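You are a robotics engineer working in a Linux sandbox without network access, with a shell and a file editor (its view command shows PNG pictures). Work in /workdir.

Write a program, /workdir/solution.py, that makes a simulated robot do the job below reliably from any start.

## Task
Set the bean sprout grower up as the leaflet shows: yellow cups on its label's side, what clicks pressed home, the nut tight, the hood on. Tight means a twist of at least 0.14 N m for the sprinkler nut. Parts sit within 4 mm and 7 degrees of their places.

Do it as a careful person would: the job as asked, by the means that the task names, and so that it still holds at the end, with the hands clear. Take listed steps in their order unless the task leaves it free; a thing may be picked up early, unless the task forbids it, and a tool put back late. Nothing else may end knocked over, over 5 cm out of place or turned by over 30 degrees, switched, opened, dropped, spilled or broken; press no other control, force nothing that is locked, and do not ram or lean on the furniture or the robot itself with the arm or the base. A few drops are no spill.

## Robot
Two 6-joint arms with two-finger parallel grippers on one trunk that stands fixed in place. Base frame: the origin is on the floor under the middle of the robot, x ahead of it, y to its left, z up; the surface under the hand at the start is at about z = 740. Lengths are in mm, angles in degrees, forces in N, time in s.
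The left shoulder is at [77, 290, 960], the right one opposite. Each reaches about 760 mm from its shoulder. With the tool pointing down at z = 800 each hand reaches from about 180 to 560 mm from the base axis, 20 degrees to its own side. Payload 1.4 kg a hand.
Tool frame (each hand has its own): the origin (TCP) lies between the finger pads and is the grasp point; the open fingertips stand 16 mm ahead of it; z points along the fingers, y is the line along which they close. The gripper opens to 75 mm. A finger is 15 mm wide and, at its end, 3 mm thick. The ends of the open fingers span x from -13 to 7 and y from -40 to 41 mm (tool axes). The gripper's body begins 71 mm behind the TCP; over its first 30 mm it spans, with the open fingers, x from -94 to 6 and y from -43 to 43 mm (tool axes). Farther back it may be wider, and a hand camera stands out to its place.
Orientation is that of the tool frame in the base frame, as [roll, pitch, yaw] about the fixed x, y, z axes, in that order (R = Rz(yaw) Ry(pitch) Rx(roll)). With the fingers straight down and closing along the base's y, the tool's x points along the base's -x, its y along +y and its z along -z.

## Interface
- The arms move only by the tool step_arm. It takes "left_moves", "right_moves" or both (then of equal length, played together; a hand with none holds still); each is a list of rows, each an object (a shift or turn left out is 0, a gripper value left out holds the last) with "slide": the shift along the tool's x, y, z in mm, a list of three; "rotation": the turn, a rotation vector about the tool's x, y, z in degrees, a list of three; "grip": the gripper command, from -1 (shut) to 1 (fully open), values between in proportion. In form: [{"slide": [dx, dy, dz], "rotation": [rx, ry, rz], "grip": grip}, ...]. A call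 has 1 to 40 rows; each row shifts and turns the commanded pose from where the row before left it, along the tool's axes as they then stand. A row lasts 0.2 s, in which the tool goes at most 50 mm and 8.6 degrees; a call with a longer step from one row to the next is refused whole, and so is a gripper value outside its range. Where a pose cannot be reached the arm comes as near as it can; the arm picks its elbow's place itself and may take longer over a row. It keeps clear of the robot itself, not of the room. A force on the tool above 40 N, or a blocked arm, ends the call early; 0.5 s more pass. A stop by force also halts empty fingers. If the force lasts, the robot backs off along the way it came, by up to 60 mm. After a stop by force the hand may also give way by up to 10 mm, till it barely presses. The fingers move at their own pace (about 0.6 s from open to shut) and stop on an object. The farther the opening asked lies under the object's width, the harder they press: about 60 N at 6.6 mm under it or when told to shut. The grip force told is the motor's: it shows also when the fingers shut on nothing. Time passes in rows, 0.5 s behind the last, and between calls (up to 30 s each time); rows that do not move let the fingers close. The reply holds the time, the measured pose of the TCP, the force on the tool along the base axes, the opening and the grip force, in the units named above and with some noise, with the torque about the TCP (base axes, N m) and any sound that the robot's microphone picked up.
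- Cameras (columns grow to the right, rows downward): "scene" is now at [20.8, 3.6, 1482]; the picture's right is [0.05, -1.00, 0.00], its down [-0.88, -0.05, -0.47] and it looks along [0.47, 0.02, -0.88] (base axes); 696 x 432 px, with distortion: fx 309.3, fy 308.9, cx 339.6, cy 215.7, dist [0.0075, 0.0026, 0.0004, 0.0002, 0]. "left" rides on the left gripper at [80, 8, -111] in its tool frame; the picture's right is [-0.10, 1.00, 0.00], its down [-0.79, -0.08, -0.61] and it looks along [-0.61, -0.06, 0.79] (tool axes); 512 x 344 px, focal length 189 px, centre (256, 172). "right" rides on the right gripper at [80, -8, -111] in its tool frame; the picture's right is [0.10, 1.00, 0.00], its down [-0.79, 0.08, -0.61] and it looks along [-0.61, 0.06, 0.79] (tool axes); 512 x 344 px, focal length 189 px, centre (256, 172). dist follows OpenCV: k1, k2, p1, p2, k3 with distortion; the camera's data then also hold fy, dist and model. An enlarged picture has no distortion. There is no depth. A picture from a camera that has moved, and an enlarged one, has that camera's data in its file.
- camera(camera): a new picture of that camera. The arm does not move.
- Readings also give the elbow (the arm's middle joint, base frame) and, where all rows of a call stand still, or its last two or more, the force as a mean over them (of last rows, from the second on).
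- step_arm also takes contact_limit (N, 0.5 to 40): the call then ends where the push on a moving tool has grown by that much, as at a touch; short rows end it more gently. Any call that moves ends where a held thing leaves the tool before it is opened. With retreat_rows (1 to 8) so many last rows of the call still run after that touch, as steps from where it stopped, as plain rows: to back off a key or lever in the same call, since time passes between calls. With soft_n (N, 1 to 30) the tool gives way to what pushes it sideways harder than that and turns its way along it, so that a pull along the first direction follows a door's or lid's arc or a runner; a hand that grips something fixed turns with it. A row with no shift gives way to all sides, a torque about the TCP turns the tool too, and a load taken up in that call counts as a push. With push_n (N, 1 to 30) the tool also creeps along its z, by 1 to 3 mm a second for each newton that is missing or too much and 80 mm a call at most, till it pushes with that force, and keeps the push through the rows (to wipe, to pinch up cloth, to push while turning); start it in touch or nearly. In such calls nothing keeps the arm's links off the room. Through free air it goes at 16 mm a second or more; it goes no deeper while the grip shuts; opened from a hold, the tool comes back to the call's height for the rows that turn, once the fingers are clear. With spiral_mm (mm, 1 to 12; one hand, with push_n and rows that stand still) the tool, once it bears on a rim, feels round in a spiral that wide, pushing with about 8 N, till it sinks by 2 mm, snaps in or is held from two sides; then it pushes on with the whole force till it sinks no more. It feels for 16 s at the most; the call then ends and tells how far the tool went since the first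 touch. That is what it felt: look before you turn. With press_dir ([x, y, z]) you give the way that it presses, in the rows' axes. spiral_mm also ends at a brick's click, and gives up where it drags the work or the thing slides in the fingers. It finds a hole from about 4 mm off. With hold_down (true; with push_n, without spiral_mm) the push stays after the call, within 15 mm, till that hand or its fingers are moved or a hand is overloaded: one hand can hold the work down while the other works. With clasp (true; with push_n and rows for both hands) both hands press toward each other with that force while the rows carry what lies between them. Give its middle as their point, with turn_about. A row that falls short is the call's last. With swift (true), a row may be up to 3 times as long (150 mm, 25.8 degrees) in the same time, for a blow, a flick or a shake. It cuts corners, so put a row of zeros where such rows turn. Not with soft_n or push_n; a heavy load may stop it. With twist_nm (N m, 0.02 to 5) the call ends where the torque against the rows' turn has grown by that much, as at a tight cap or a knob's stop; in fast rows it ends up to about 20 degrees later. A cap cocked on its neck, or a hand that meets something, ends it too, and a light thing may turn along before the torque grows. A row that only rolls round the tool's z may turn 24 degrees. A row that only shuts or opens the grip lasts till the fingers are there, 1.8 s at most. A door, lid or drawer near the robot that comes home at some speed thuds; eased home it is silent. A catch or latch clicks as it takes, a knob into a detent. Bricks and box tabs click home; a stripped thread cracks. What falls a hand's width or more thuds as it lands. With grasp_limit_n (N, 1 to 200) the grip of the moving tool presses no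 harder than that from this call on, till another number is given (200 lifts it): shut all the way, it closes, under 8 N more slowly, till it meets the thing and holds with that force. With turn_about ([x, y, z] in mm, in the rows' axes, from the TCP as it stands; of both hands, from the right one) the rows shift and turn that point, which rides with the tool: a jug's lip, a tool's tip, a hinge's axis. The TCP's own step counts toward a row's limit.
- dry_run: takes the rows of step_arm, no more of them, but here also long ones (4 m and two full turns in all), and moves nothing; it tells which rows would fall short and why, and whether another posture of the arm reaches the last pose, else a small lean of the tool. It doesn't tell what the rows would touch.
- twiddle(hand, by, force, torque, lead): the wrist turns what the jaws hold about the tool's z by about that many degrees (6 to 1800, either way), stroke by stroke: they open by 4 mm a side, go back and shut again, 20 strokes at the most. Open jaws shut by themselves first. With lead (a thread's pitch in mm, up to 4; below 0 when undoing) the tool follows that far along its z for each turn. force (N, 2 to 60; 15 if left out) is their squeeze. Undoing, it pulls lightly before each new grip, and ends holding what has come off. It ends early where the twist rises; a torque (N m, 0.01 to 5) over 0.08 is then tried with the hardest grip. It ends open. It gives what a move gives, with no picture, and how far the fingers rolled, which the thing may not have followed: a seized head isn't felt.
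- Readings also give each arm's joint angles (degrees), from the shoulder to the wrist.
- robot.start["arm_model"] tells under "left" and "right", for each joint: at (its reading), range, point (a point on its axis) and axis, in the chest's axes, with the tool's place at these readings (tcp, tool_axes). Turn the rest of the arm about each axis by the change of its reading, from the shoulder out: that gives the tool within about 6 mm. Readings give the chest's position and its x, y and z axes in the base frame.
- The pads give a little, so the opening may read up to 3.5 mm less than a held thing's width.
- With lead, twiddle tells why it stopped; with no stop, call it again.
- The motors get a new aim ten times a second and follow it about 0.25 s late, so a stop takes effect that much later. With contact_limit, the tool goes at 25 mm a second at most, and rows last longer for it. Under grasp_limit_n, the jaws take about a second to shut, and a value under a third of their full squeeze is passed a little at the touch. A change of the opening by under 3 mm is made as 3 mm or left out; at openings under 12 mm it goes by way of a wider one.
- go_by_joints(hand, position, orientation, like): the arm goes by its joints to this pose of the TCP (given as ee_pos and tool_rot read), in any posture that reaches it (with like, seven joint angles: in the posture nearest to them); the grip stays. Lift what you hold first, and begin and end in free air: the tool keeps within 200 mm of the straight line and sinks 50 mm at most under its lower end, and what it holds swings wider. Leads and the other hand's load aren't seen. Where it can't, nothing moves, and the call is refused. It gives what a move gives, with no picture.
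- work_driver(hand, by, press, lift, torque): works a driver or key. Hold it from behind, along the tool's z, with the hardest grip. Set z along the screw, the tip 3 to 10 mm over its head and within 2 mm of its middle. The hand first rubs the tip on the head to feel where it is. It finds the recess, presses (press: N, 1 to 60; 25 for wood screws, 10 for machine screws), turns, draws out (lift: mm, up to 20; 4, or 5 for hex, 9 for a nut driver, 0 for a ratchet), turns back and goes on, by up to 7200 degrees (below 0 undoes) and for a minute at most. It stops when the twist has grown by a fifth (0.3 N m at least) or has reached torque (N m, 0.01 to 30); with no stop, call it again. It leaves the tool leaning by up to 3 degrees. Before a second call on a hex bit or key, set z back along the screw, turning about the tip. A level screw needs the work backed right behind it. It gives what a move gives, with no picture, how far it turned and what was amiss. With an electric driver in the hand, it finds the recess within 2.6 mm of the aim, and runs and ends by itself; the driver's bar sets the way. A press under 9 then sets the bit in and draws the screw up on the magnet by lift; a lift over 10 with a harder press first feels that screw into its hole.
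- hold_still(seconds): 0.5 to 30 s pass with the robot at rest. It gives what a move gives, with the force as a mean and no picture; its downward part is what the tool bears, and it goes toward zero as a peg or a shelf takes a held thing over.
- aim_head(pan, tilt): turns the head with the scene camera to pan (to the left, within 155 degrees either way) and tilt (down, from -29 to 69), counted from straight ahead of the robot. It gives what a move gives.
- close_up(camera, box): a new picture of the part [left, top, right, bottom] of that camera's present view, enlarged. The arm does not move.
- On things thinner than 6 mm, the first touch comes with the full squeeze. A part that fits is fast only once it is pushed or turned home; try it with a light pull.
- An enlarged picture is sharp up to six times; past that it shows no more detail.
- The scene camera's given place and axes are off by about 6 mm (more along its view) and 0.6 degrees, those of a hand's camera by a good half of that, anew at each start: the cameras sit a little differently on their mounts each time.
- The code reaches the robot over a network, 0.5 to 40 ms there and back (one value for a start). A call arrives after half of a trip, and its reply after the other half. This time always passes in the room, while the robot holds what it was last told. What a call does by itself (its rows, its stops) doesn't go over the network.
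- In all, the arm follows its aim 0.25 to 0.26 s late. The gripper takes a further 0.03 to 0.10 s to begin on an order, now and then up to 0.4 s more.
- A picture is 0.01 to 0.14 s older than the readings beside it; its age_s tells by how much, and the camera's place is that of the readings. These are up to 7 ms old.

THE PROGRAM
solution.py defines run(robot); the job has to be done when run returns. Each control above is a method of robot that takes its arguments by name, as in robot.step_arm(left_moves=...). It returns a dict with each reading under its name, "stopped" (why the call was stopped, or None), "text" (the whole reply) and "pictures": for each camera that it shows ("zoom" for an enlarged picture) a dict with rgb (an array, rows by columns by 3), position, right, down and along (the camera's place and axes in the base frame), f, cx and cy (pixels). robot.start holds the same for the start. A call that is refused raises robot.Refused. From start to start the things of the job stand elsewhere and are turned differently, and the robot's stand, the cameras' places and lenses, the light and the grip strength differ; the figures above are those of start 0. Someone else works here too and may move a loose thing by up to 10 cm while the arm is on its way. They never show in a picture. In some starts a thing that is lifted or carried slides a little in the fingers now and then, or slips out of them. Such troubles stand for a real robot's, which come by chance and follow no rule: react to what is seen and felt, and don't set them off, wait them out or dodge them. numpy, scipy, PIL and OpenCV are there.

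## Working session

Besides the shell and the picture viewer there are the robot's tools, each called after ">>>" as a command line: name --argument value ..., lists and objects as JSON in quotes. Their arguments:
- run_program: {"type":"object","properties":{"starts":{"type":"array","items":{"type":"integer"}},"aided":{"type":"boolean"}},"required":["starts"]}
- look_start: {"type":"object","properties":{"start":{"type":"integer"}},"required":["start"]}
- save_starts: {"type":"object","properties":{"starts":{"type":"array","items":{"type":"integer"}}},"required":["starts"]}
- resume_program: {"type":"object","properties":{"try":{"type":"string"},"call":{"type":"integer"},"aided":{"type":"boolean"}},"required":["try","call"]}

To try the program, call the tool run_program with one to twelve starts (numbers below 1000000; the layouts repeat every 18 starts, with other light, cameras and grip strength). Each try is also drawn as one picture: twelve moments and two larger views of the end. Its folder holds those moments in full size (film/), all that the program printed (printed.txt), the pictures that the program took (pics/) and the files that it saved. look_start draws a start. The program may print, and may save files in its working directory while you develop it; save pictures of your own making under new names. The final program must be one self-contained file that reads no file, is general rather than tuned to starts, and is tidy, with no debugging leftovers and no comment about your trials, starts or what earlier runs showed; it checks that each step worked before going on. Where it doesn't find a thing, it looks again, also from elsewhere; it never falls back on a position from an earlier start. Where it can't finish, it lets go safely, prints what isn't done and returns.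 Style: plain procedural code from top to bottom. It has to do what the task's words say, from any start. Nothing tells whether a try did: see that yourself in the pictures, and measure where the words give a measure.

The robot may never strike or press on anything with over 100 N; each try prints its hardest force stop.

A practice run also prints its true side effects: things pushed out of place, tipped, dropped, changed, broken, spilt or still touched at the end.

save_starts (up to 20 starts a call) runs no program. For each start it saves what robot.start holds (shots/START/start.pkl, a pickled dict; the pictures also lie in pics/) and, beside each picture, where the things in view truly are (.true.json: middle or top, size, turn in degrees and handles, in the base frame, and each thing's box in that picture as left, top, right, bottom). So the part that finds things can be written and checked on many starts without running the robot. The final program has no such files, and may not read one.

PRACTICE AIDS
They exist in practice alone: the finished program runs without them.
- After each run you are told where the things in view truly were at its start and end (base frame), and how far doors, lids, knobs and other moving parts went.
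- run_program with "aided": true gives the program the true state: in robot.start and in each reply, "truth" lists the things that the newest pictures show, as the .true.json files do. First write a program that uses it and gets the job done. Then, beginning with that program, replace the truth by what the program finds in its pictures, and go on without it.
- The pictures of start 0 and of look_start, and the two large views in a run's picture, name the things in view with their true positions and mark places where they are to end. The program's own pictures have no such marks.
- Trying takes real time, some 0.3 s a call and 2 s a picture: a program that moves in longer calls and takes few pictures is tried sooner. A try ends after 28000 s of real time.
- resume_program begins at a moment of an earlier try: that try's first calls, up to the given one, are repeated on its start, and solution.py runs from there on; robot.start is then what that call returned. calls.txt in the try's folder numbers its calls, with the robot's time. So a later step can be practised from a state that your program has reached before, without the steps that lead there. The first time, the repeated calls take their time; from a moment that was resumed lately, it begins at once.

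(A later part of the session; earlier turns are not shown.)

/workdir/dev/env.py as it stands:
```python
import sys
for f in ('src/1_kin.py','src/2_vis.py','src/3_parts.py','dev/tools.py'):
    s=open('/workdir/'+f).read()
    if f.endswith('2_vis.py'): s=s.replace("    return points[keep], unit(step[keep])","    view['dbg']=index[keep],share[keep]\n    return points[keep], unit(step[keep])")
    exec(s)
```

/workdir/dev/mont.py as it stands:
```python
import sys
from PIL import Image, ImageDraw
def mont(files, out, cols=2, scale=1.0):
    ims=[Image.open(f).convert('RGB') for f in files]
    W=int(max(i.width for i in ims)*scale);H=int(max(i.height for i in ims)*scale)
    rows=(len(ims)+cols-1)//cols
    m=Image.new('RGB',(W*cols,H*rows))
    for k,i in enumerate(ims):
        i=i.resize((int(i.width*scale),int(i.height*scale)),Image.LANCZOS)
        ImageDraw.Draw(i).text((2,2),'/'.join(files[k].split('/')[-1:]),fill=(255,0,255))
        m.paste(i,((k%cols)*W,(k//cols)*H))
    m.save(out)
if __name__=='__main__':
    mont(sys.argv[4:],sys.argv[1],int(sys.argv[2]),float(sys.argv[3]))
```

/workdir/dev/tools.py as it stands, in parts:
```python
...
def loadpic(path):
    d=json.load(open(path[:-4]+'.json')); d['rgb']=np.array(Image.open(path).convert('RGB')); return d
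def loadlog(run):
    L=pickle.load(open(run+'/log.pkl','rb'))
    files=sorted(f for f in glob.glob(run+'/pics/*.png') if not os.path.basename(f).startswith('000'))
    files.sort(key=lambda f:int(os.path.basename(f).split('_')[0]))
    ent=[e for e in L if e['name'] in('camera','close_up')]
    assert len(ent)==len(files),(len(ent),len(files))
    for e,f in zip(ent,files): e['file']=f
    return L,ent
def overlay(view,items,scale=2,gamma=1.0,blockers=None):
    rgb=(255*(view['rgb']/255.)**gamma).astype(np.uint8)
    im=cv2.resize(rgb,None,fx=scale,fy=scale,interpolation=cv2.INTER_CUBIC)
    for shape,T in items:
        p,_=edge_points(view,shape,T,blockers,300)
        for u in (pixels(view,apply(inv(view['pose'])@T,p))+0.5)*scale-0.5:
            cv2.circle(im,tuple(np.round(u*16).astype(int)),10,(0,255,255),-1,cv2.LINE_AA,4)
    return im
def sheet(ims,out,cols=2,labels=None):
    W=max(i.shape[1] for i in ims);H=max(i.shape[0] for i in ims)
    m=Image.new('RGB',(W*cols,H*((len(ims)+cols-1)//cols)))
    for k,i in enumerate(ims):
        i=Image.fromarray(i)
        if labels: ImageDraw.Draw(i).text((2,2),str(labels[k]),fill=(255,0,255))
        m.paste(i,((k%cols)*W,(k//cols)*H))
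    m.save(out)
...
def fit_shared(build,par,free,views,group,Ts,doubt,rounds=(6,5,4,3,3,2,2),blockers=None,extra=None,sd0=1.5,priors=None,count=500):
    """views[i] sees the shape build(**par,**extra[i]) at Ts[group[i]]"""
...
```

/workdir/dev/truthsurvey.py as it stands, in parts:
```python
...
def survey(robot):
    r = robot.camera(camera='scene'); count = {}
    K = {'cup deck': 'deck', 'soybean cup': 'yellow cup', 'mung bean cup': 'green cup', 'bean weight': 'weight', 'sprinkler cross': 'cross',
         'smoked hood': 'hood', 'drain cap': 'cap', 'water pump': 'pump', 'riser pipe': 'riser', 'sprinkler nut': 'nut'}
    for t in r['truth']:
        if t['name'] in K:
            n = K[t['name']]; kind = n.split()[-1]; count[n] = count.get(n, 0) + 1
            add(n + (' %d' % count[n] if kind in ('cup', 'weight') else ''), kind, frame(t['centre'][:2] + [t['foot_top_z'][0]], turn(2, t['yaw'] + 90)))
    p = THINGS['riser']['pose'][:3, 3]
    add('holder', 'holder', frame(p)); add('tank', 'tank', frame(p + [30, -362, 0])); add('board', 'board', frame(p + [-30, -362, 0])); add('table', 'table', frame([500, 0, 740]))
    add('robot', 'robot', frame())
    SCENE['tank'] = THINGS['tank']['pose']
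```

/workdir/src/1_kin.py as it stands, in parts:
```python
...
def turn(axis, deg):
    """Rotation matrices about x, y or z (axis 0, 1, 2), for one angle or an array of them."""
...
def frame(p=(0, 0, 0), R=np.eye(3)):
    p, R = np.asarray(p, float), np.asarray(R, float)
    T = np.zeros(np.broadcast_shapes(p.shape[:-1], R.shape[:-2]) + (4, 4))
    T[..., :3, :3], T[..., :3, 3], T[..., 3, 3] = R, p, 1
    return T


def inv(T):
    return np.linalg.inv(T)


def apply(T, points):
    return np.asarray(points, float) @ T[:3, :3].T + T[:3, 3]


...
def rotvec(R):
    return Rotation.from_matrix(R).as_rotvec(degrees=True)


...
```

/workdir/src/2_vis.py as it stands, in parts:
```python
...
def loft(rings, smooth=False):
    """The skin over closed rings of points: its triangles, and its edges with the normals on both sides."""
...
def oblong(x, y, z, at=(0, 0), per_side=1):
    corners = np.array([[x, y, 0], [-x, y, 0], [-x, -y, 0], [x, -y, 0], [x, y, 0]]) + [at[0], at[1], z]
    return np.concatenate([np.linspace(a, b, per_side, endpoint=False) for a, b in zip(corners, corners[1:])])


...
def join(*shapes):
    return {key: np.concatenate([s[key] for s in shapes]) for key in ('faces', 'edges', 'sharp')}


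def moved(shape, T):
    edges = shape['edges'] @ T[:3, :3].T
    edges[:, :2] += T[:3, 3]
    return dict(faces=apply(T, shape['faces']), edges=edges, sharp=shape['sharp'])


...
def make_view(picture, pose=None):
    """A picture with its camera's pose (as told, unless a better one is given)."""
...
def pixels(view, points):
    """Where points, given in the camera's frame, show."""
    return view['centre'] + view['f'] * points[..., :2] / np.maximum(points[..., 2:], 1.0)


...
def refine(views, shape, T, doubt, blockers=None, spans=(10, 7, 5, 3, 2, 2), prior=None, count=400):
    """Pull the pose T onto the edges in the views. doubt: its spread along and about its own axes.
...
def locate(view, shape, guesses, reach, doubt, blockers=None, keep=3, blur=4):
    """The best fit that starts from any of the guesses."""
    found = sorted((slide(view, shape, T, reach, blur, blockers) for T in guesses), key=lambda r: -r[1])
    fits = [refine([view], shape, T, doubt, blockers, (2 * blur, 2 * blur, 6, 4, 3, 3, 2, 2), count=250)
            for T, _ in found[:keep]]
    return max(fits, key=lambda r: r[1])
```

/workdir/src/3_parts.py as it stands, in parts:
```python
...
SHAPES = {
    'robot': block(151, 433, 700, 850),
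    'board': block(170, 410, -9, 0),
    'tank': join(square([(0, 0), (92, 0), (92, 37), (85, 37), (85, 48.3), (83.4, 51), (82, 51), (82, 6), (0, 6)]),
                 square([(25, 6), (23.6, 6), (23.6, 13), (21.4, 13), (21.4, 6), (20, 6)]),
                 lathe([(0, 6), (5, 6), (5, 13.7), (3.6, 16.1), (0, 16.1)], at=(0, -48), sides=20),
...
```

```bash
cd /workdir; cut -c1-220 runs/028_start1/trace.txt
```

```text
[440 0s] grip left hood lean 45 yaw 315 315 cost 70 24 24
[440 0s] grip right hood lean 30 yaw 25 25 cost 51 24 25
[440 0s] travel right [ 407.8  -232.35  911.6 ] len 265 lack 0.0
[442 678s] v001 sight 0.83 [ 0.75 -1.33 -1.71] [ 0.17  0.14 -0.41] [4.67 4.   2.73 1.08 1.13 2.09]
[444 680s] v002 near 0.80 [-0.72  1.78 -0.78] [ 1.35 -2.52 -6.76]
[445 682s] miss [ 1.03 -1.28 -0.53]
[446 683s] width 27.4
[448 684s] v003 load 0.79 [0.11 0.03 0.23] [ 0.05 -0.25 -0.09] [0.16 0.26 0.26 0.18 0.18 0.11] 27.4 52.9
[448 684s] travel right [ 428.59    0.36 1029.66] len 368 lack 0.0
[450 689s] v004 scenetank 0.49 [ 1.8  -3.21 -1.6 ] [ 0.    0.02 -1.22]
[450 689s] v005 scenehood 0.71 [ 2.79  0.94 -6.96] [ -6.63  -1.85 140.36] [-0.85  1.24  1.36]
[453 694s] v006 scenetank 0.42 [ 0.23  0.12 -0.12] [-0.   -0.   -0.16]
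[453 694s] v007 scenehood 0.69 [ 0.01  0.26 -0.13] [-3.66 -1.98 49.42] [-0.92  0.99  0.04]
[453 694s] misfit (np.float64(3.7392128313559283), np.float64(15.418970009925074))
[455 696s] v008 scenetank 0.43 [-0.   -0.09 -0.19] [-0.   -0.    0.02]
[455 696s] v009 scenehood 0.68 [ 0.18 -0.6  -0.68] [-2.97 -1.43 49.66] [-0.9   0.87 -0.04]
[455 696s] misfit (np.float64(3.0280206666774347), np.float64(15.445877740842697))
[457 697s] v010 scenetank 0.41 [ 0.06 -0.11 -0.15] [0.   0.   0.06]
[457 697s] v011 scenehood 0.71 [ 0.06 -0.08 -0.04] [-1.73  0.92 56.98] [-0.12  0.27  0.03]
[457 697s] misfit (np.float64(1.7737849745479366), np.float64(20.604010895894227))
[458 700s] down [0.35 1.48 2.06] [ 0.04 -0.2   0.13] F [0.7, 0.6, -1.7] w 27.4
[459 701s] press 3 [424.08   0.49 922.93]
[460 703s] press 6 [422.13  -0.85 915.87]
[461 704s] press 10 [422.1   -1.55 913.19]
[462 705s] press 15 [421.79  -2.25 911.71]
[463 706s] press 20 [420.68  -3.06 910.32]
[465 708s] v012 scenetank 0.42 [ 0.31  0.51 -0.02] [-0.    0.    0.09]
[465 708s] v013 scenehood 0.69 [ 4.06 -0.18  1.03] [ 0.59 -1.45 30.21] [ 0.7  -0.29 -0.09]
[465 708s] misfit (np.float64(1.6030101714101477), np.float64(-5.241204057500311))
[469 711s] v014 sight 0.49 [-0.26  2.48  1.25] [ 0.24  0.45 -0.05] [4.02 4.09 2.75 0.54 0.53 1.2 ]
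[469 711s] v015 placed 0.57 [-1.9   6.09 35.76] [ 0.37 -0.73 -0.81]
[469 711s] travel right [ 230. -480. 1020.] len 513 lack 0.0
```

```bash
cd /workdir; python3 dev/mont.py /tmp/a.png 2 1 runs/007_start{2,6,7,15,9,17}/pics/004_scene.png
```

```text
(no output)
```

View /tmp/a.png

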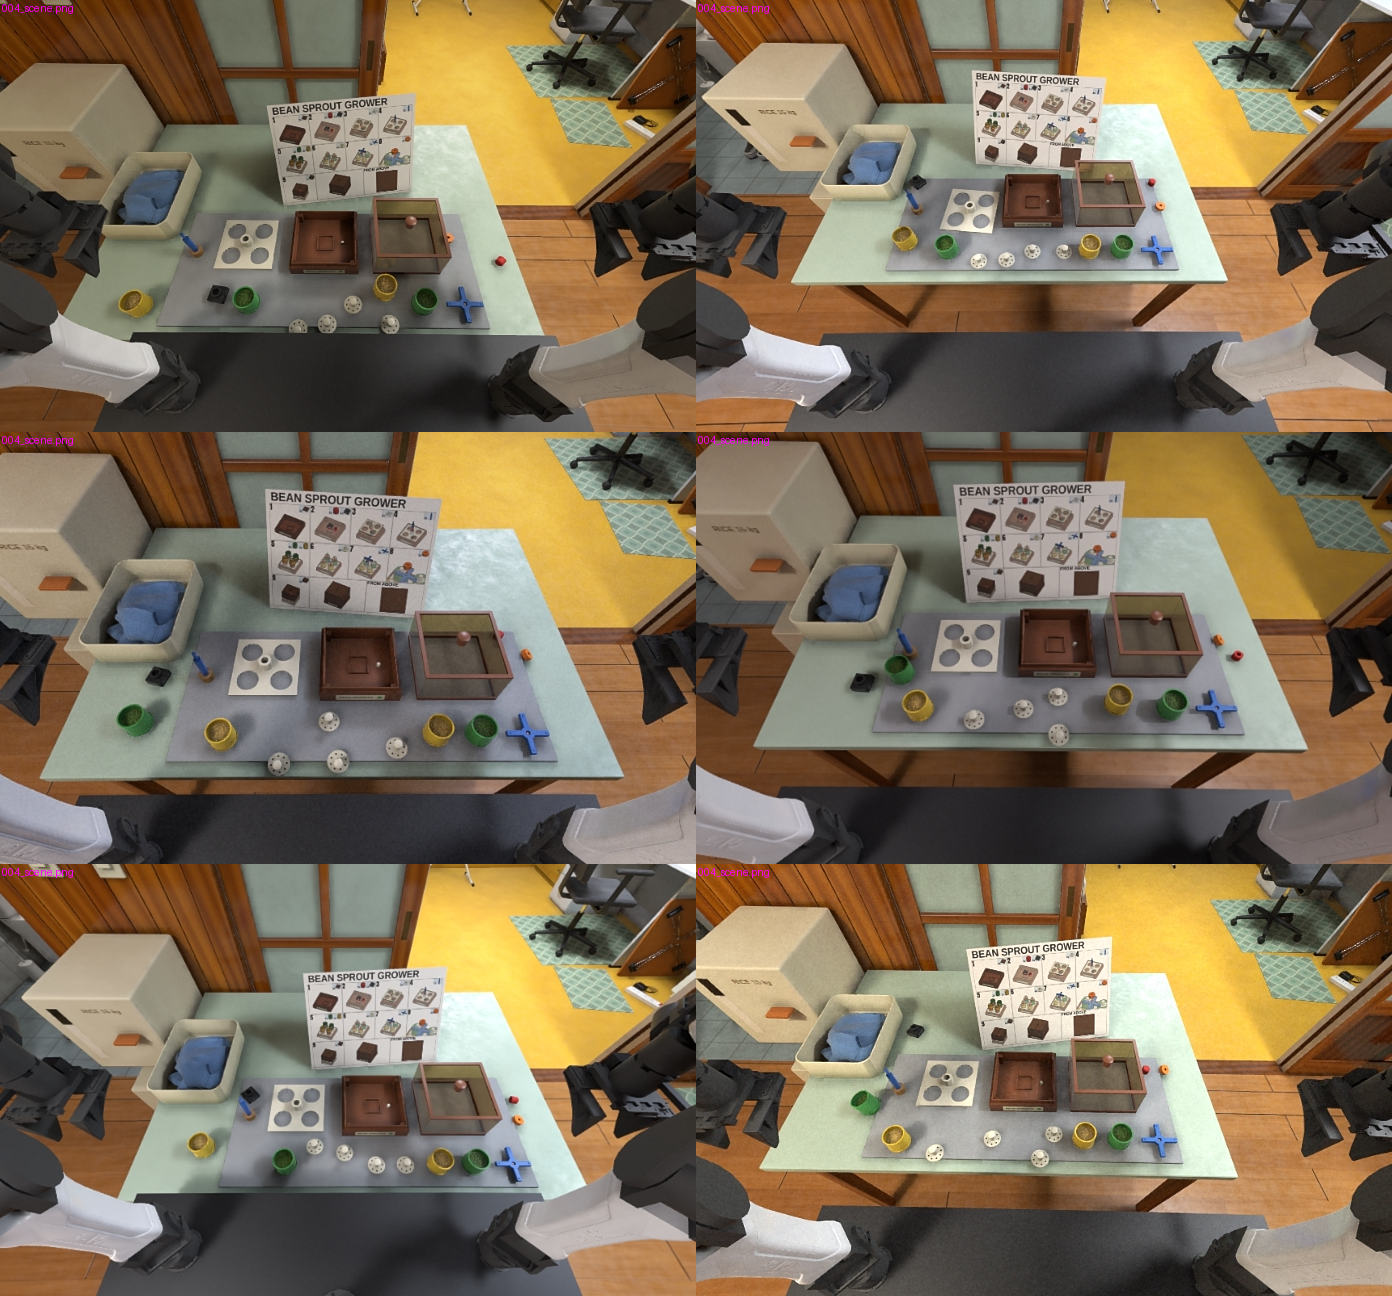

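```bash
cd /workdir; cat > dev/s0.py <<'E'
exec(open('/workdir/dev/env.py').read())
STARTS=(0,2,3,4,6,7,9,14,15,16,17)
def load(s):
    L,ent=loadlog('runs/007_start%d'%s)
    pics=[(e['tag'],loadpic(e['file']),e.get('P')) for e in ent if e['args'].get('camera')=='scene']
    return pics,ent[0]['r']['truth']
def ground(view, uv, z):
    rays = np.c_[(np.asarray(uv) - view['centre']) / view['f'], np.ones(len(uv))] @ view['pose'][:3, :3].T
    return view['pose'][:3, 3] + rays * (z - view['pose'][2, 3]) / np.minimum(rays[:, 2:], -1e-3)
E
cat > dev/s1.py <<'E'
exec(open('/workdir/dev/s0.py').read())
import time
OUT={}
for s in STARTS:
    pics,truth=load(s); t0=time.time()
    lens=make_view(pics[0][1]); tiles=[make_view(p) for t,p,_ in pics if t=='tile']
    uv=np.indices(lens['size']).T.reshape(-1,2); P=ground(lens,uv,749).reshape(*lens['rgb'].shape[:2],3)
    tone=lens['tone']-20
    mid=(np.abs(P[...,0]-420)<130)&(np.abs(P[...,1])<300)
    grey=np.median(tone[mid],0); rel=np.log(tone/grey)
    m=(np.ptp(rel,axis=2)<0.09)&(np.abs(rel.mean(2))<0.35)
    n,lab,st,_=cv2.connectedComponentsWithStats(cv2.morphologyEx(m.astype(np.uint8),cv2.MORPH_OPEN,np.ones((3,3))))
    k=np.bincount(lab[mid&(lab>0)]).argmax()
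    (x,y),(a,b),ang=cv2.minAreaRect(P[lab==k][:,:2].astype(np.float32))
    yaw=(ang+45)%90-45
    T=frame([x,y,749],turn(2,yaw))
    T,sc,_=locate(lens,SHAPES['board'],[T@frame([dx,dy,0]) for dx in(-30,0,30) for dy in (-30,0,30)],30,[20,20,8,1,1,2],blur=2)
    T2,sc2,info=refine(tiles,SHAPES['board'],T,[20,20,8,1,1,2],None,(8,6,4,3,2,2),count=600)
    B=[t for t in truth if t['name']=='riser pipe'][0]['centre']; B=np.array([B[0]-30,B[1]-362,749])
    fix=frame(B)@inv(T2)
    res=[]
    for tag,p,Pt in pics:
        kind={'stank':'tank','smoked hood':'hood','cup deck':'deck','sprinkler cross':'cross'}.get(tag)
        if kind:
            v=make_view(p); v['pose']=fix@v['pose']; z=757 if kind=='cross' else 749
            yaw0=[t['yaw']+90 for t in truth if t['name']==tag] or [0]
            G=frame([Pt[0],Pt[1],z],turn(2,yaw0[0])); F,c,_=locate(v,SHAPES[kind],[G],10,[8,8,8,.1,.1,1]); res.append('%s %.2f %s'%(kind,c,(F[:3,3]-G[:3,3]).round(1)))
    print(s,'rect %.0f %.0f %.0f %.0f %.1f'%(x-B[0],y-B[1],a,b,yaw),'sc %.2f %.2f'%(sc,sc2),(T2[:3,3]-B).round(1),rotvec(T2[:3,:3]).round(2),grey,'f %.0f'%lens['f'],'\n    ',*res)
    OUT[s]=fix,grey
pickle.dump(OUT,open('dev/fix.pkl','wb'))
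sheet([overlay(v,[(SHAPES['board'],T2)],1,0.8) for v in tiles],'/tmp/a.png')
E
python3 dev/s1.py
```

```text
0 rect 21 -223 177 90 -1.2 sc 0.48 0.48 [  -7.2 -225.6    1.6] [ 0.44 -0.24  0.11] [103.44  93.39  78.59] f 309 
     deck 0.16 [ 2.8 -1.5  1.9] cross 0.00 [0. 0. 0.] hood 0.26 [6.9 2.2 6.2] tank 0.34 [5.3 0.5 5.4]
2 rect 85 -244 151 111 -1.4 sc 0.31 0.37 [ 130.1 -277.6   14.5] [ 0.6  -0.78 -0.59] [92.76 77.6  62.82] f 287 
     deck 0.00 [0. 0. 0.] cross 0.00 [0. 0. 0.] hood 0.07 [ 0.1 -5.8 -0.2] tank 0.00 [0. 0. 0.]
3 rect 104 -234 134 103 -0.1 sc 0.32 0.27 [ 152.9 -216.4   18. ] [ 0.86 -1.51 -0.71] [109.19  94.61  81.28] f 274 
     deck 0.25 [-4.4  1.9 -2.2] cross 0.00 [0. 0. 0.] hood 0.30 [7.1 6.1 4.6] tank 0.28 [ 3.3 -1.6  1.9]
4 rect 101 -223 159 109 -0.1 sc 0.28 0.24 [  75.  -164.6    0.5] [1.15 0.25 0.7 ] [97.73 80.2  66.93] f 292 
     deck 0.18 [4.9 5.9 3.9] cross 0.12 [-1.2 -9.2 -0.6] hood 0.31 [-7.9 -0.2  6.7] tank 0.27 [-0.1 -7.8 -0.3]
6 rect 49 30 505 793 0.1 sc 0.62 0.60 [-3.3  6.7 -4.8] [ 0.48 -0.67  0.44] [143.77 142.86 139.08] f 285 
     deck 0.56 [3.4 3.  0.8] cross 0.83 [3.7 0.1 1.1] hood 0.58 [1.6 2.5 3.5] tank 0.59 [3.3 2.5 1.1]
7 rect -124 -114 118 149 2.0 sc 0.59 0.37 [ -74.2 -107.7   14.8] [0.7  0.02 0.43] [105.99 101.23  99.39] f 352 
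     deck 0.13 [-6.5 -6.7 -4.5] cross 0.03 [-7.  -6.1 -4. ] hood 0.20 [-1.6 -4.3 -1.5] tank 0.17 [ 2.1 10.3  6.3]
9 rect -38 -0 371 262 -14.3 sc 0.21 0.16 [17.6 41.5 14.8] [  0.08  -0.42 -14.49] [113.75 108.95 110.2 ] f 276 
     deck 0.09 [-7.6  0.1 -5.1] cross 0.09 [0.5 7.1 3.1] hood 0.11 [ 7.9 -5.6  3.6] tank 0.12 [-4.1 -6.5 -5.1]
14 rect -3 70 702 346 -0.3 sc 0.62 0.45 [-31.4  61.    3.5] [-0.46 -1.13 -0.12] [101.23  95.54  89.46] f 367 
     deck 0.07 [-8.  -2.1 -4.7] cross 0.09 [3.7 4.3 2.6] hood 0.20 [-6.8 -2.2 -0.8] tank 0.16 [-2.5 -0.6 -3.7]
15 rect -5 123 385 1058 0.1 sc 0.59 0.44 [-33.2 103.1   9.1] [-0.64 -1.15 -0.52] [110.98 107.87 107.56] f 349 
     deck 0.09 [  0.2 -10.    1. ] cross 0.12 [-7.5 -3.8 -5.2] hood 0.15 [ 5.9 -0.7  6.3] tank 0.15 [-2.9  5.3  0.9]
16 rect -5 13 832 377 -0.3 sc 0.66 0.45 [-30.    7.9   8.8] [-0.44 -2.21  0.01] [122.28 118.06 115.65] f 273 
     deck 0.20 [ 7.1 -6.1  1.8] cross 0.12 [-1.2 -2.8 -1.8] hood 0.27 [ -1.9  -6.1 -11.7] tank 0.25 [ 6.3 -2.7  8. ]
17 rect -20 -9 805 347 -1.2 sc 0.64 0.46 [-44.7 -13.   -1.7] [-0.46 -1.49 -0.97] [145.11 140.52 133.73] f 300 
     deck 0.23 [ 1.9 -3.5 -1.3] cross 0.15 [-1.6 -1.8 -1.3] hood 0.38 [ 2.4 -3.3 -6.4] tank 0.35 [ 5.8 -2.8 -5.3]
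```

View /tmp/a.png

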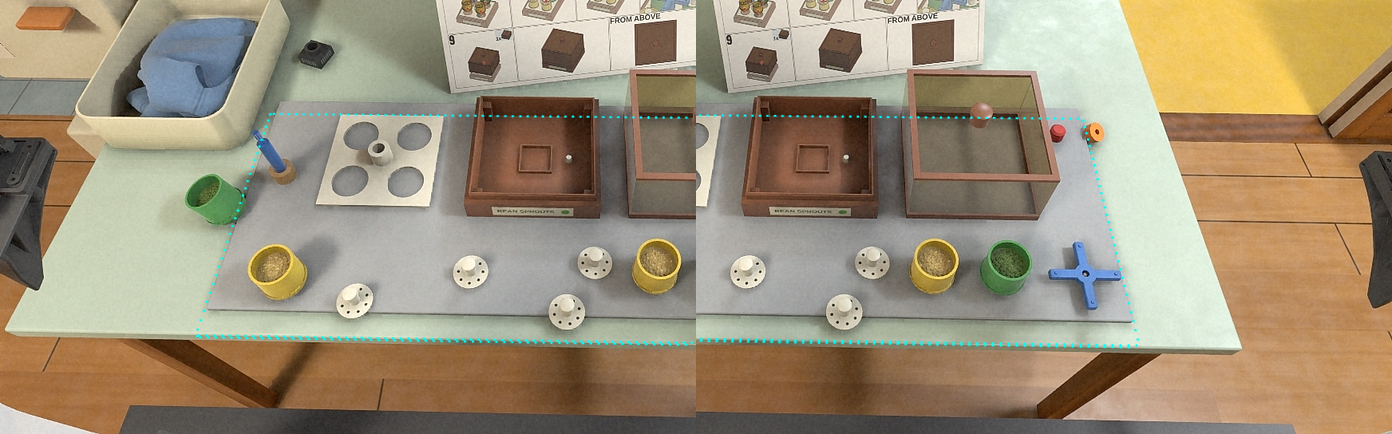

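```bash
cd /workdir; cat > dev/s1.py <<'E'
exec(open('/workdir/dev/s0.py').read())
import time
def tones(view, points):
    uv = np.clip(pixels(view, apply(inv(view['pose']), points)).round().astype(int), 0, view['size'] - 1)
    return view['tone'][uv[..., 1], uv[..., 0]]
OUT={};ims=[]
for s in STARTS:
    pics,truth=load(s); t0=time.time()
    lens=make_view(pics[0][1]); tiles=[make_view(p) for t,p,_ in pics if t=='tile']
    grid=np.stack(np.meshgrid(np.arange(300,620,6),np.arange(-240,241,6),749),-1).reshape(-1,1,3)
    best=(-9,)
    for yaw in range(-12,13,3):
        inner,outer=(np.log(tones(lens,grid+oblong(170+d,410+d,0,per_side=24)@turn(2,yaw).T))@[-.5,1,-.5] for d in (-9,9))
        sc=np.clip(outer-inner,-0.1,0.1).mean(1)
        if sc.max()>best[0]: best=sc.max(),frame(grid[sc.argmax(),0],turn(2,yaw))
    T=best[1]
    T2,sc2,info=refine(tiles,SHAPES['board'],T,[20,20,8,1,1,2],None,(10,10,8,6,4,3,2,2),count=600)
    B=[t for t in truth if t['name']=='riser pipe'][0]['centre']; B=np.array([B[0]-30,B[1]-362,749])
    fix=frame(B)@inv(T2)
    pts=apply(T2,np.c_[np.random.default_rng(0).uniform(-1,1,(2000,2))*[165,405],np.zeros(2000)]); c=tones(lens,pts)-24
    res=[]
    for tag,p,Pt in pics:
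        kind={'stank':'tank','smoked hood':'hood','cup deck':'deck','sprinkler cross':'cross'}.get(tag)
        if kind:
            v=make_view(p); v['pose']=fix@v['pose']; z=757 if kind=='cross' else 749
            yaw0=[t['yaw']+90 for t in truth if t['name']==tag] or [0]
            G=frame([Pt[0],Pt[1],z],turn(2,yaw0[0])); F,c2,_=locate(v,SHAPES[kind],[G],10,[8,8,8,.1,.1,1]); res.append('%s %.2f %s'%(kind,c2,(F[:3,3]-G[:3,3]).round(1)))
    grey=np.median(c,0)
    print(s,'%.3f'%best[0],T[:3,3]-B,'sc %.2f'%(sc2),(T2[:3,3]-B).round(1),rotvec(T2[:3,:3]).round(2),grey,'%.1fs'%(time.time()-t0),'\n    ',*res)
    OUT[s]=fix,grey
    if s in(4,14): ims+=[overlay(v,[(SHAPES['board'],T2)],1,0.8) for v in tiles]
pickle.dump(OUT,open('dev/fix.pkl','wb'))
sheet(ims,'/tmp/a.png')
E
python3 dev/s1.py
```

```text
0 0.072 [-6.  0.  0.] sc 0.67 [-9.8  1.4  8.5] [ 0.09  0.58 -0.02] [103.78  95.95  87.67] 1.1s 
     deck 0.65 [-0.4 -0.4  1.4] cross 0.82 [ 1.  -2.  -3.2] hood 0.82 [-1.4  0.   2.4] tank 0.62 [-1.2 -0.4  1.1]
2 0.073 [-4. -8.  0.] sc 0.63 [ -2.3 -10.2   0.4] [-0.12  0.46 -0.45] [94.92 87.31 79.75] 1.0s 
     deck 0.61 [-1.3  1.1  3.4] cross 0.85 [-0.7  0.   0.6] hood 0.80 [-2.1  1.6  5. ] tank 0.65 [-1.2  1.5  2. ]
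3 0.063 [14.  6.  0.] sc 0.60 [9.6 3.8 5.9] [ 0.29 -0.67  0.14] [110.32 103.85  96.68] 1.0s 
     deck 0.65 [-0.6  1.9  1.3] cross 0.82 [-0.3  0.   0.4] hood 0.81 [-1.8  2.2  4.6] tank 0.62 [-1.2  1.9  1.7]
4 0.066 [14.  8.  0.] sc 0.64 [13.   3.1  2.9] [-0.03  0.96 -0.5 ] [102.7   96.47  92.91] 1.1s 
     deck 0.48 [ 0.7  2.  -1.3] cross 0.74 [ 1.6  2.1 -9.8] hood 0.57 [ 0.2  2.2 -3.2] tank 0.51 [ 0.7  2.1 -2.3]
6 0.062 [-4. 12.  0.] sc 0.80 [-2.2  9.7 -1.7] [0.34 0.77 0.35] [118.59 116.36 112.54] 1.0s 
     deck 0.62 [-0.3 -0.6  1.5] cross 0.83 [ 1.5 -1.9 -3.2] hood 0.75 [-1.3 -0.1  2.5] tank 0.57 [-1.1 -0.5  0.9]
7 0.075 [-12.   2.   0.] sc 0.63 [-7.   1.8 -3.8] [0.44 0.52 0.22] [100.02  96.84  95.62] 1.0s 
     deck 0.68 [-0.7  2.1  1.9] cross 0.82 [ 0.1 -0.4 -0.3] hood 0.90 [-2.1  2.3  4.6] tank 0.67 [-1.8  2.   2.7]
9 0.075 [-4. -2.  0.] sc 0.65 [-2.8  0.2 -2.8] [0.18 0.51 0.18] [108.71 103.51 104.02] 1.1s 
     deck 0.68 [-0.6  1.9  1.8] cross 0.78 [-0.2 -0.7 -0.3] hood 0.88 [-1.9  2.1  4.7] tank 0.65 [-1.4  1.9  2.2]
14 0.078 [0. 8. 0.] sc 0.73 [-0.9  7.8  0.5] [ 0.42  0.88 -0.02] [94.36 88.38 83.4 ] 1.0s 
     deck 0.58 [-0.4 -1.6  0.7] cross 0.78 [ 1.  -2.3 -3.8] hood 0.64 [-1.7 -0.5  1.6] tank 0.53 [-1.  -1.1 -0.4]
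15 0.065 [-2. -4.  0.] sc 0.73 [ 2.  -1.8 -1.9] [ 0.41  0.16 -0.18] [96.44 92.12 92.56] 1.0s 
     deck 0.67 [-0.9  1.6  2.5] cross 0.83 [-0.1 -0.4  0.3] hood 0.87 [-2.   1.8  4.5] tank 0.65 [-1.7  1.6  2.6]
16 0.064 [4. 4. 0.] sc 0.74 [2.2 3.8 4.8] [0.47 0.27 0.3 ] [107.91 101.52  98.67] 1.0s 
     deck 0.60 [-1.2 -1.   2.5] cross 0.82 [ 1.7 -1.4 -4.4] hood 0.62 [-0.5 -0.   1.3] tank 0.52 [-0.3 -0.1 -0.6]
17 0.066 [-20. -14.   0.] sc 0.72 [-12.7 -17.5  -7.3] [ 0.05  0.36 -1.07] [136.43 130.79 121.67] 1.1s 
     deck 0.63 [-0.9  1.2  2.3] cross 0.83 [ 0.4 -0.3 -1.1] hood 0.82 [-1.8  1.6  3.9] tank 0.66 [-1.   1.4  1.5]
```

View /tmp/a.png

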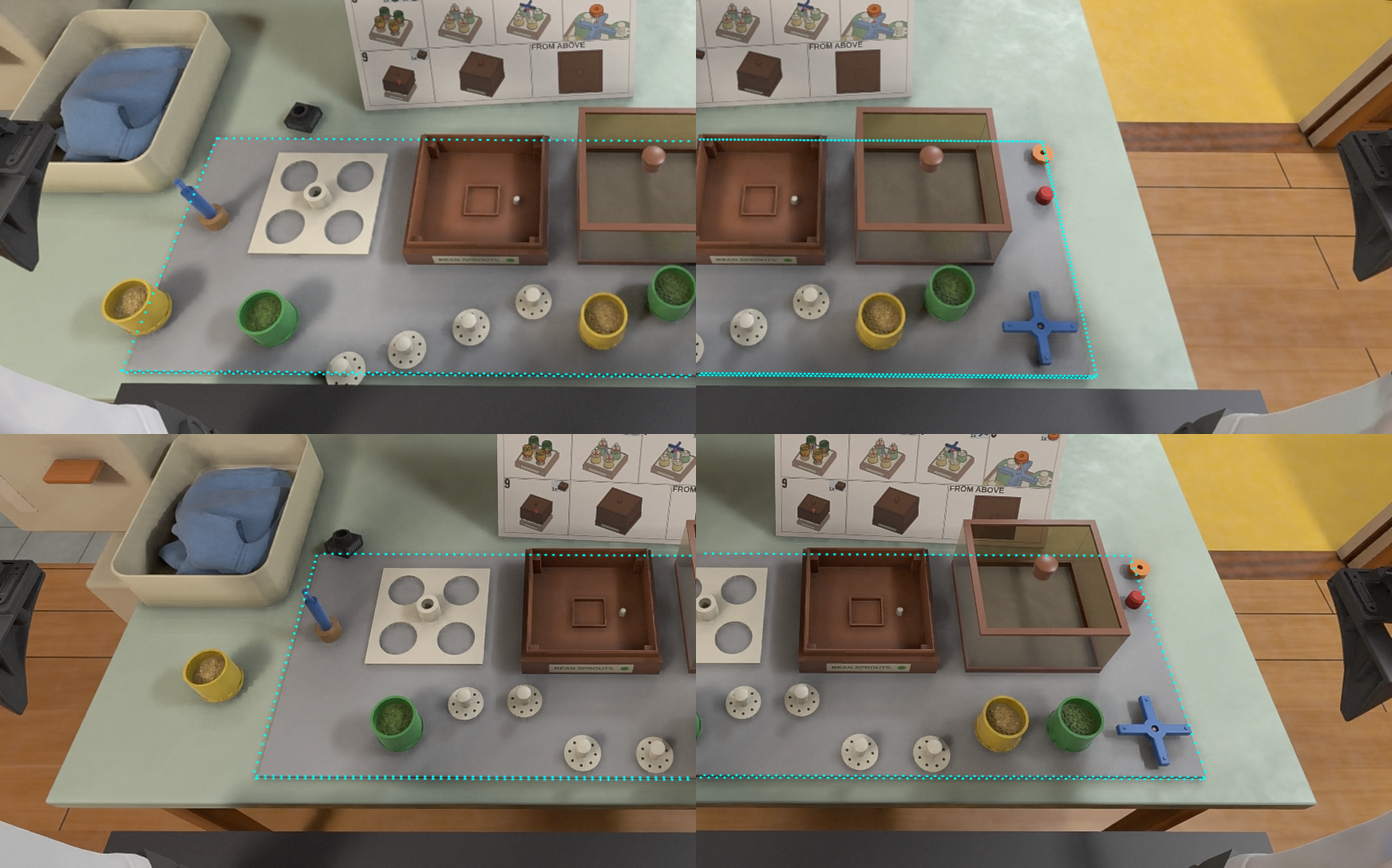

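```bash
cd /workdir; cat > dev/s2.py <<'E'
exec(open('/workdir/dev/s0.py').read())
OUT=pickle.load(open('dev/fix.pkl','rb'))
K={'stank':'tank','smoked hood':'hood','cup deck':'deck','sprinkler cross':'cross','riser pipe':'riser','soybean cup':'cup','mung bean cup':'cup'}
views=[];Ts=[];group=[];NEW={}
for s in STARTS:
    pics,truth=load(s); fix=OUT[s][0]
    B=[t for t in truth if t['name']=='riser pipe'][0]['centre']; B=np.array([B[0]-30,B[1]-362,749])
    parts=[moved(SHAPES[K[t['name']]],frame(np.r_[t['centre'][:2],t['foot_top_z'][0]]-B,turn(2,t['yaw']+90))) for t in truth if t['name'] in K and t['tilt']==0]
    S=join(*parts,moved(SHAPES['tank'],frame([60,0,0])))
    vs=[make_view(p) for t,p,_ in pics if t in K]
    T,sc,info=refine(vs,S,inv(fix)@frame(B),[10,10,10,1,1,1],None,(8,6,4,3,2,2),count=1500)
    print(s,'%.2f'%sc,(T[:3,3]-B).round(1),rotvec(T[:3,:3]).round(2))
    NEW[s]=frame(B)@inv(T),OUT[s][1]
    for t,p,_ in pics:
        if t=='tile': views.append(make_view(p)); group.append(len(Ts))
    Ts.append(T)
pickle.dump(NEW,open('dev/fix2.pkl','wb'))
def build(xn,xf,yl,yr,z0,xb):
    r=lambda z,xn:np.array([[xf,yl,z],[xn,yl,z],[xn,yr,z],[xf,yr,z]],float)
    return loft([np.tile([0,0,z0],(4,1)),r(z0,xb),r(0,xn),np.zeros((4,3))])
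p,_=fit_shared(build,dict(xn=-170,xf=170,yl=410,yr=-410,z0=-9,xb=-170),['xn','xf','yl','yr','z0'],views,group,Ts,[.01]*3+[.001]*3,rounds=(4,4,3,3,2,2),sd0=3)
ims=[]
for s in (0,15,6):
    pics,truth=load(s); T=Ts[STARTS.index(s)]
    for t,pp,_ in pics:
        if t in('sprinkler cross','sprinkler nut'): ims.append(overlay(make_view(pp),[(SHAPES['board'],T)],0.7,0.8))
sheet(ims,'/tmp/a.png',3)
E
python3 dev/s2.py
```

```text
0 0.62 [-10.    1.1   9.5] [ 0.08  0.25 -0.05]
2 0.62 [-3.7 -8.8  4. ] [-0.27  0.33 -0.49]
3 0.63 [8.3 5.6 8.8] [ 0.04 -0.67  0.08]
4 0.64 [14.6  5.5 -1.7] [ 0.17 -0.7  -0.49]
6 0.63 [-2.2  9.3 -0.7] [0.32 0.33 0.32]
7 0.65 [-8.4  3.8 -0.6] [0.25 0.46 0.16]
9 0.64 [-4.2  2.   0.4] [-0.02  0.37  0.14]
14 0.63 [-0.3  6.7 -0.6] [ 0.23  0.27 -0.09]
15 0.64 [ 0.5 -0.2  1.6] [ 0.25  0.15 -0.26]
16 0.61 [2.6 3.5 4.7] [ 0.48 -0.3   0.31]
17 0.64 [-13.7 -16.2  -4.7] [-0.08  0.25 -1.12]
xn=-169.25(0.05) xf=168.61(0.12) yl=407.13(0.17) yr=-408.98(0.18) z0=-9.78(0.19) score 0.71 min 0.62
```

View /tmp/a.png

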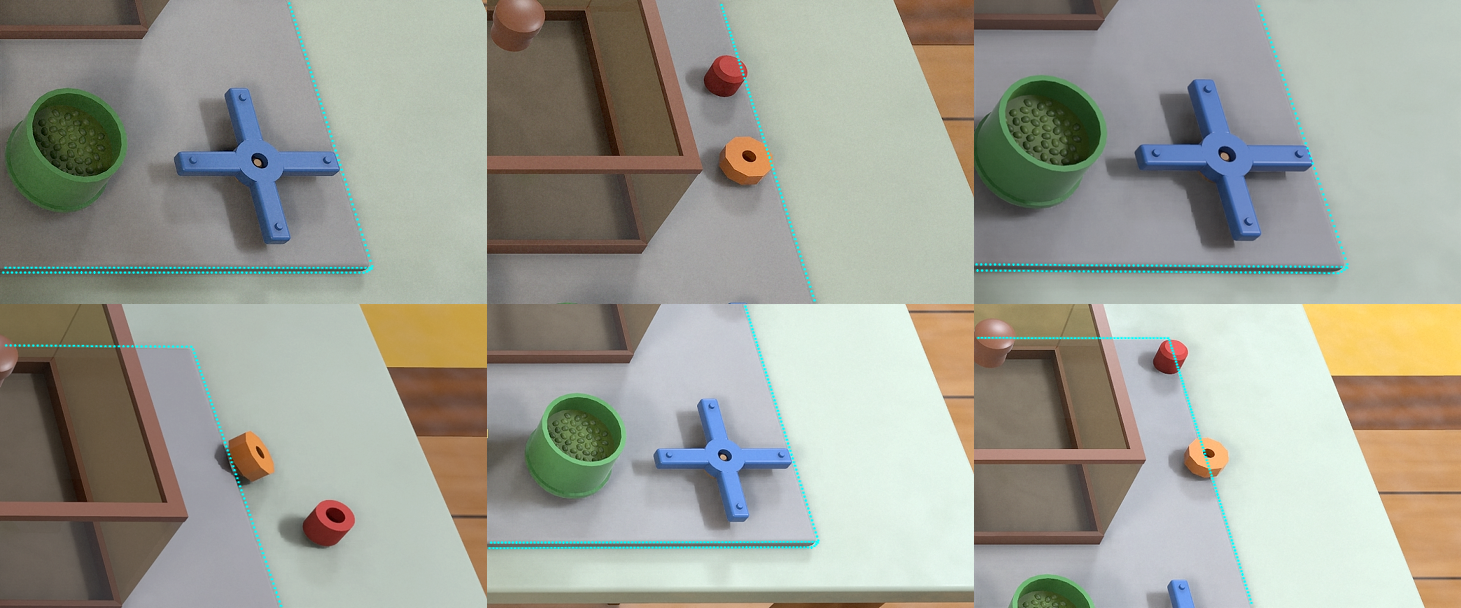

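```bash
cd /workdir; sed -i "s/'board': block(170, 410, -9, 0),/'board': block(169, 408.4, -9.5, 0),/" src/3_parts.py; python3 dev/s1.py | grep deck
cat > dev/s3.py <<'E'
exec(open('/workdir/dev/s0.py').read())
FIX=pickle.load(open('dev/fix2.pkl','rb'))
import collections
D=collections.defaultdict(list)
def mask(view,faces):
    m=np.zeros(view['size'][::-1],np.uint8)
    for tri in pixels(view,apply(inv(view['pose']),faces)).round().astype(np.int32): cv2.fillConvexPoly(m,tri,1)
    return m
K={'stank':'tank','smoked hood':'hood','cup deck':'deck','sprinkler cross':'cross','riser pipe':'riser','soybean cup':'cup','mung bean cup':'cup','bean weight':'weight','drain cap':'cap','water pump':'pump','sprinkler nut':'nut'}
for s in STARTS:
    pics,truth=load(s); fix,_=FIX[s]
    B=[t for t in truth if t['name']=='riser pipe'][0]['centre']; B=np.array([B[0]-30,B[1]-362,749])
    tiles=[make_view(p) for t,p,_ in pics if t=='tile']
    for v in tiles: v['pose']=fix@v['pose']
    def samp(P):
        out=[]
        for v in tiles:
            uv=pixels(v,apply(inv(v['pose']),P)).round().astype(int); ok=(uv>=0).all(1)&(uv<v['size']).all(1); out.append(v['tone'][uv[ok,1],uv[ok,0]]-24)
        return np.concatenate(out)
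    rng=np.random.default_rng(0)
    c=samp(B+rng.uniform(-1,1,(3000,3))*[0,0,0]+np.c_[rng.uniform(-165,-50,3000),rng.uniform(-400,400,3000),np.zeros(3000)]); grey=np.median(c,0)
    D['board'].append((c+10)/(grey+10))
    D['table'].append((samp(B+np.c_[rng.uniform(-150,250,1000),rng.uniform(-520,-430,1000),np.full(1000,-9)])+10)/(grey+10))
    D['tableL'].append((samp(B+np.c_[rng.uniform(-150,0,1000),rng.uniform(430,540,1000),np.full(1000,-9)])+10)/(grey+10))
    for t in truth+[dict(name='stank',centre=list(B+[60,0,0]),foot_top_z=[749],tilt=0,yaw=-90)]:
        if t['name'] in K and t['tilt']==0:
            F=apply(frame(np.r_[t['centre'][:2],t['foot_top_z'][0]],turn(2,t['yaw']+90)),SHAPES[K[t['name']]]['faces'])
            for v in tiles:
                m=cv2.erode(mask(v,F),np.ones((3,3)))>0
                px=(v['tone'][m]-14)/(grey+10)
                if len(px)>20: D[t['name']].append(px[rng.integers(len(px),size=300)])
for k,v in D.items():
    c=np.concatenate(v); hsv=cv2.cvtColor(c[None].astype(np.float32),cv2.COLOR_RGB2HSV)[0]
    h=(hsv[:,0]+60)%360-60
    print('%-16s'%k,'H',np.percentile(h,[3,20,50,80,97]).round(0),'S',np.percentile(hsv[:,1],[3,20,50,80,97]),'V',np.percentile(hsv[:,2],[3,20,50,80,97]))
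E
python3 dev/s3.py
```

```text
     deck 0.67 [ 1.2 -0.2 -1.6] cross 0.82 [ 2.6 -1.9 -5.5] hood 0.88 [ 0.7 -0.  -0.9] tank 0.67 [ 0.6 -0.3 -1.9]
     deck 0.61 [ 0.5  1.3 -0.1] cross 0.85 [ 0.9  0.1 -2.1] hood 0.81 [-0.1  1.5  1.2] tank 0.66 [ 0.6  1.5 -1.4]
     deck 0.65 [ 1.3  1.  -2.7] cross 0.82 [ 1.5 -0.5 -3.2] hood 0.82 [0.1 1.4 0.4] tank 0.61 [ 0.7  1.1 -2.4]
     deck 0.48 [ 2.   2.1 -3.7] cross 0.75 [  3.    2.6 -12. ] hood 0.55 [-0.3  2.5 -7. ] tank 0.50 [ 1.9  2.4 -4.9]
     deck 0.57 [ 1.9 -0.3  2.9] cross 0.84 [ 3.3 -1.7 -5.4] hood 0.84 [ 0.8 -0.  -0.4] tank 0.61 [ 1.  -0.3 -1.7]
     deck 0.68 [ 1.5  2.1 -2. ] cross 0.82 [ 1.7 -0.3 -2.6] hood 0.89 [-0.1  2.1  1.2] tank 0.67 [ 0.2  1.9 -0.8]
     deck 0.68 [ 1.2  1.6 -1.9] cross 0.79 [ 1.3 -0.9 -2.7] hood 0.88 [-0.1  1.7  1.2] tank 0.65 [ 0.4  1.6 -1.3]
     deck 0.67 [ 1.8  2.2 -2.3] cross 0.83 [ 1.4 -0.1 -1.9] hood 0.85 [0.1 1.9 1.3] tank 0.63 [ 0.6  1.7 -1.2]
     deck 0.67 [ 1.5  1.5 -1.4] cross 0.83 [ 1.7 -0.5 -2.2] hood 0.87 [0.1 1.5 1.1] tank 0.65 [ 0.5  1.3 -0.8]
     deck 0.62 [ 0.8 -0.9 -0.8] cross 0.82 [ 3.4 -1.1 -6.7] hood 0.69 [ 1.4  0.2 -1.7] tank 0.56 [ 1.7  0.  -3.4]
     deck 0.64 [ 1.1  1.6 -1.1] cross 0.84 [ 2.1  0.  -3.4] hood 0.82 [0.4 1.7 0.5] tank 0.66 [ 1.1  1.7 -1.9]
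board            H [-13.  38. 158. 219. 265.] S [0.   0.01 0.03 0.11 0.6 ] V [0.58 0.86 1.03 1.19 1.5 ]
table            H [119. 129. 136. 143. 154.] S [0.07 0.08 0.09 0.09 0.1 ] V [1.52 1.59 1.69 1.85 2.02]
tableL           H [ 39.  77.  89.  93. 113.] S [0.1  0.11 0.13 0.17 0.67] V [0.6  1.18 1.37 1.48 1.63]
cup deck         H [37. 40. 43. 46. 50.] S [0.08 0.11 0.12 0.14 0.19] V [0.97 1.31 1.55 1.73 1.9 ]
soybean cup      H [37. 39. 43. 45. 48.] S [0.46 0.52 0.61 0.68 0.76] V [0.7  0.88 1.07 1.31 1.58]
bean weight      H [36. 40. 44. 48. 57.] S [0.06 0.09 0.12 0.16 0.2 ] V [0.79 1.13 1.35 1.54 1.74]
mung bean cup    H [ 86.  91. 113. 121. 128.] S [0.27 0.37 0.43 0.48 0.54] V [0.41 0.53 0.69 0.87 1.14]
sprinkler cross  H [218. 218. 219. 220. 221.] S [0.41 0.5  0.55 0.58 0.62] V [0.65 1.   1.43 1.61 1.85]
smoked hood      H [11. 15. 17. 20. 26.] S [0.14 0.27 0.36 0.43 0.53] V [0.36 0.59 0.89 1.17 1.36]
drain cap        H [-1.  1.  2.  3. 16.] S [0.3  0.51 0.62 0.67 0.71] V [0.48 0.6  1.09 1.46 1.77]
water pump       H [-32.  23.  75. 215. 266.] S [0.01 0.03 0.05 0.09 0.4 ] V [0.17 0.27 0.33 0.41 0.64]
riser pipe       H [ 26. 216. 219. 221. 229.] S [0.21 0.43 0.53 0.6  0.66] V [0.59 0.77 0.92 1.11 1.29]
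sprinkler nut    H [16. 22. 24. 25. 27.] S [0.38 0.54 0.59 0.63 0.76] V [0.63 1.02 1.72 1.93 2.22]
stank            H [15. 18. 19. 20. 36.] S [0.2  0.45 0.51 0.57 0.63] V [0.34 0.49 0.65 0.81 1.01]
```

```bash
cd /workdir; python3 - <<'E'
import json,glob
seen={}
for f in sorted(glob.glob('shots/*/pics/*.true.json')):
    d=json.load(open(f)); d=d if isinstance(d,list) else d['things']
    for t in d:
        if not any(k in t['name'] for k in ('cup','weight','cross','hood','cap','pump','riser','nut','board')):
            seen.setdefault(t['name'],{})[f.split('/')[1]]={k:v for k,v in t.items() if k in('centre','size','yaw','tilt','foot_top_z')}
for n,v in seen.items():
    print(n)
    for s,t in list(v.items())[:18]: print('  ',s,t)
E
python3 dev/mont.py /tmp/a.png 2 1 runs/007_start{2,16}/pics/005_zoom.png
```

```text
sprouter tank
   3 {'centre': [430.0, 0.0, 774.0], 'size': [184.0, 184.0, 50.0], 'yaw': -90.0, 'tilt': 0, 'foot_top_z': [749.0, 799.0]}
```

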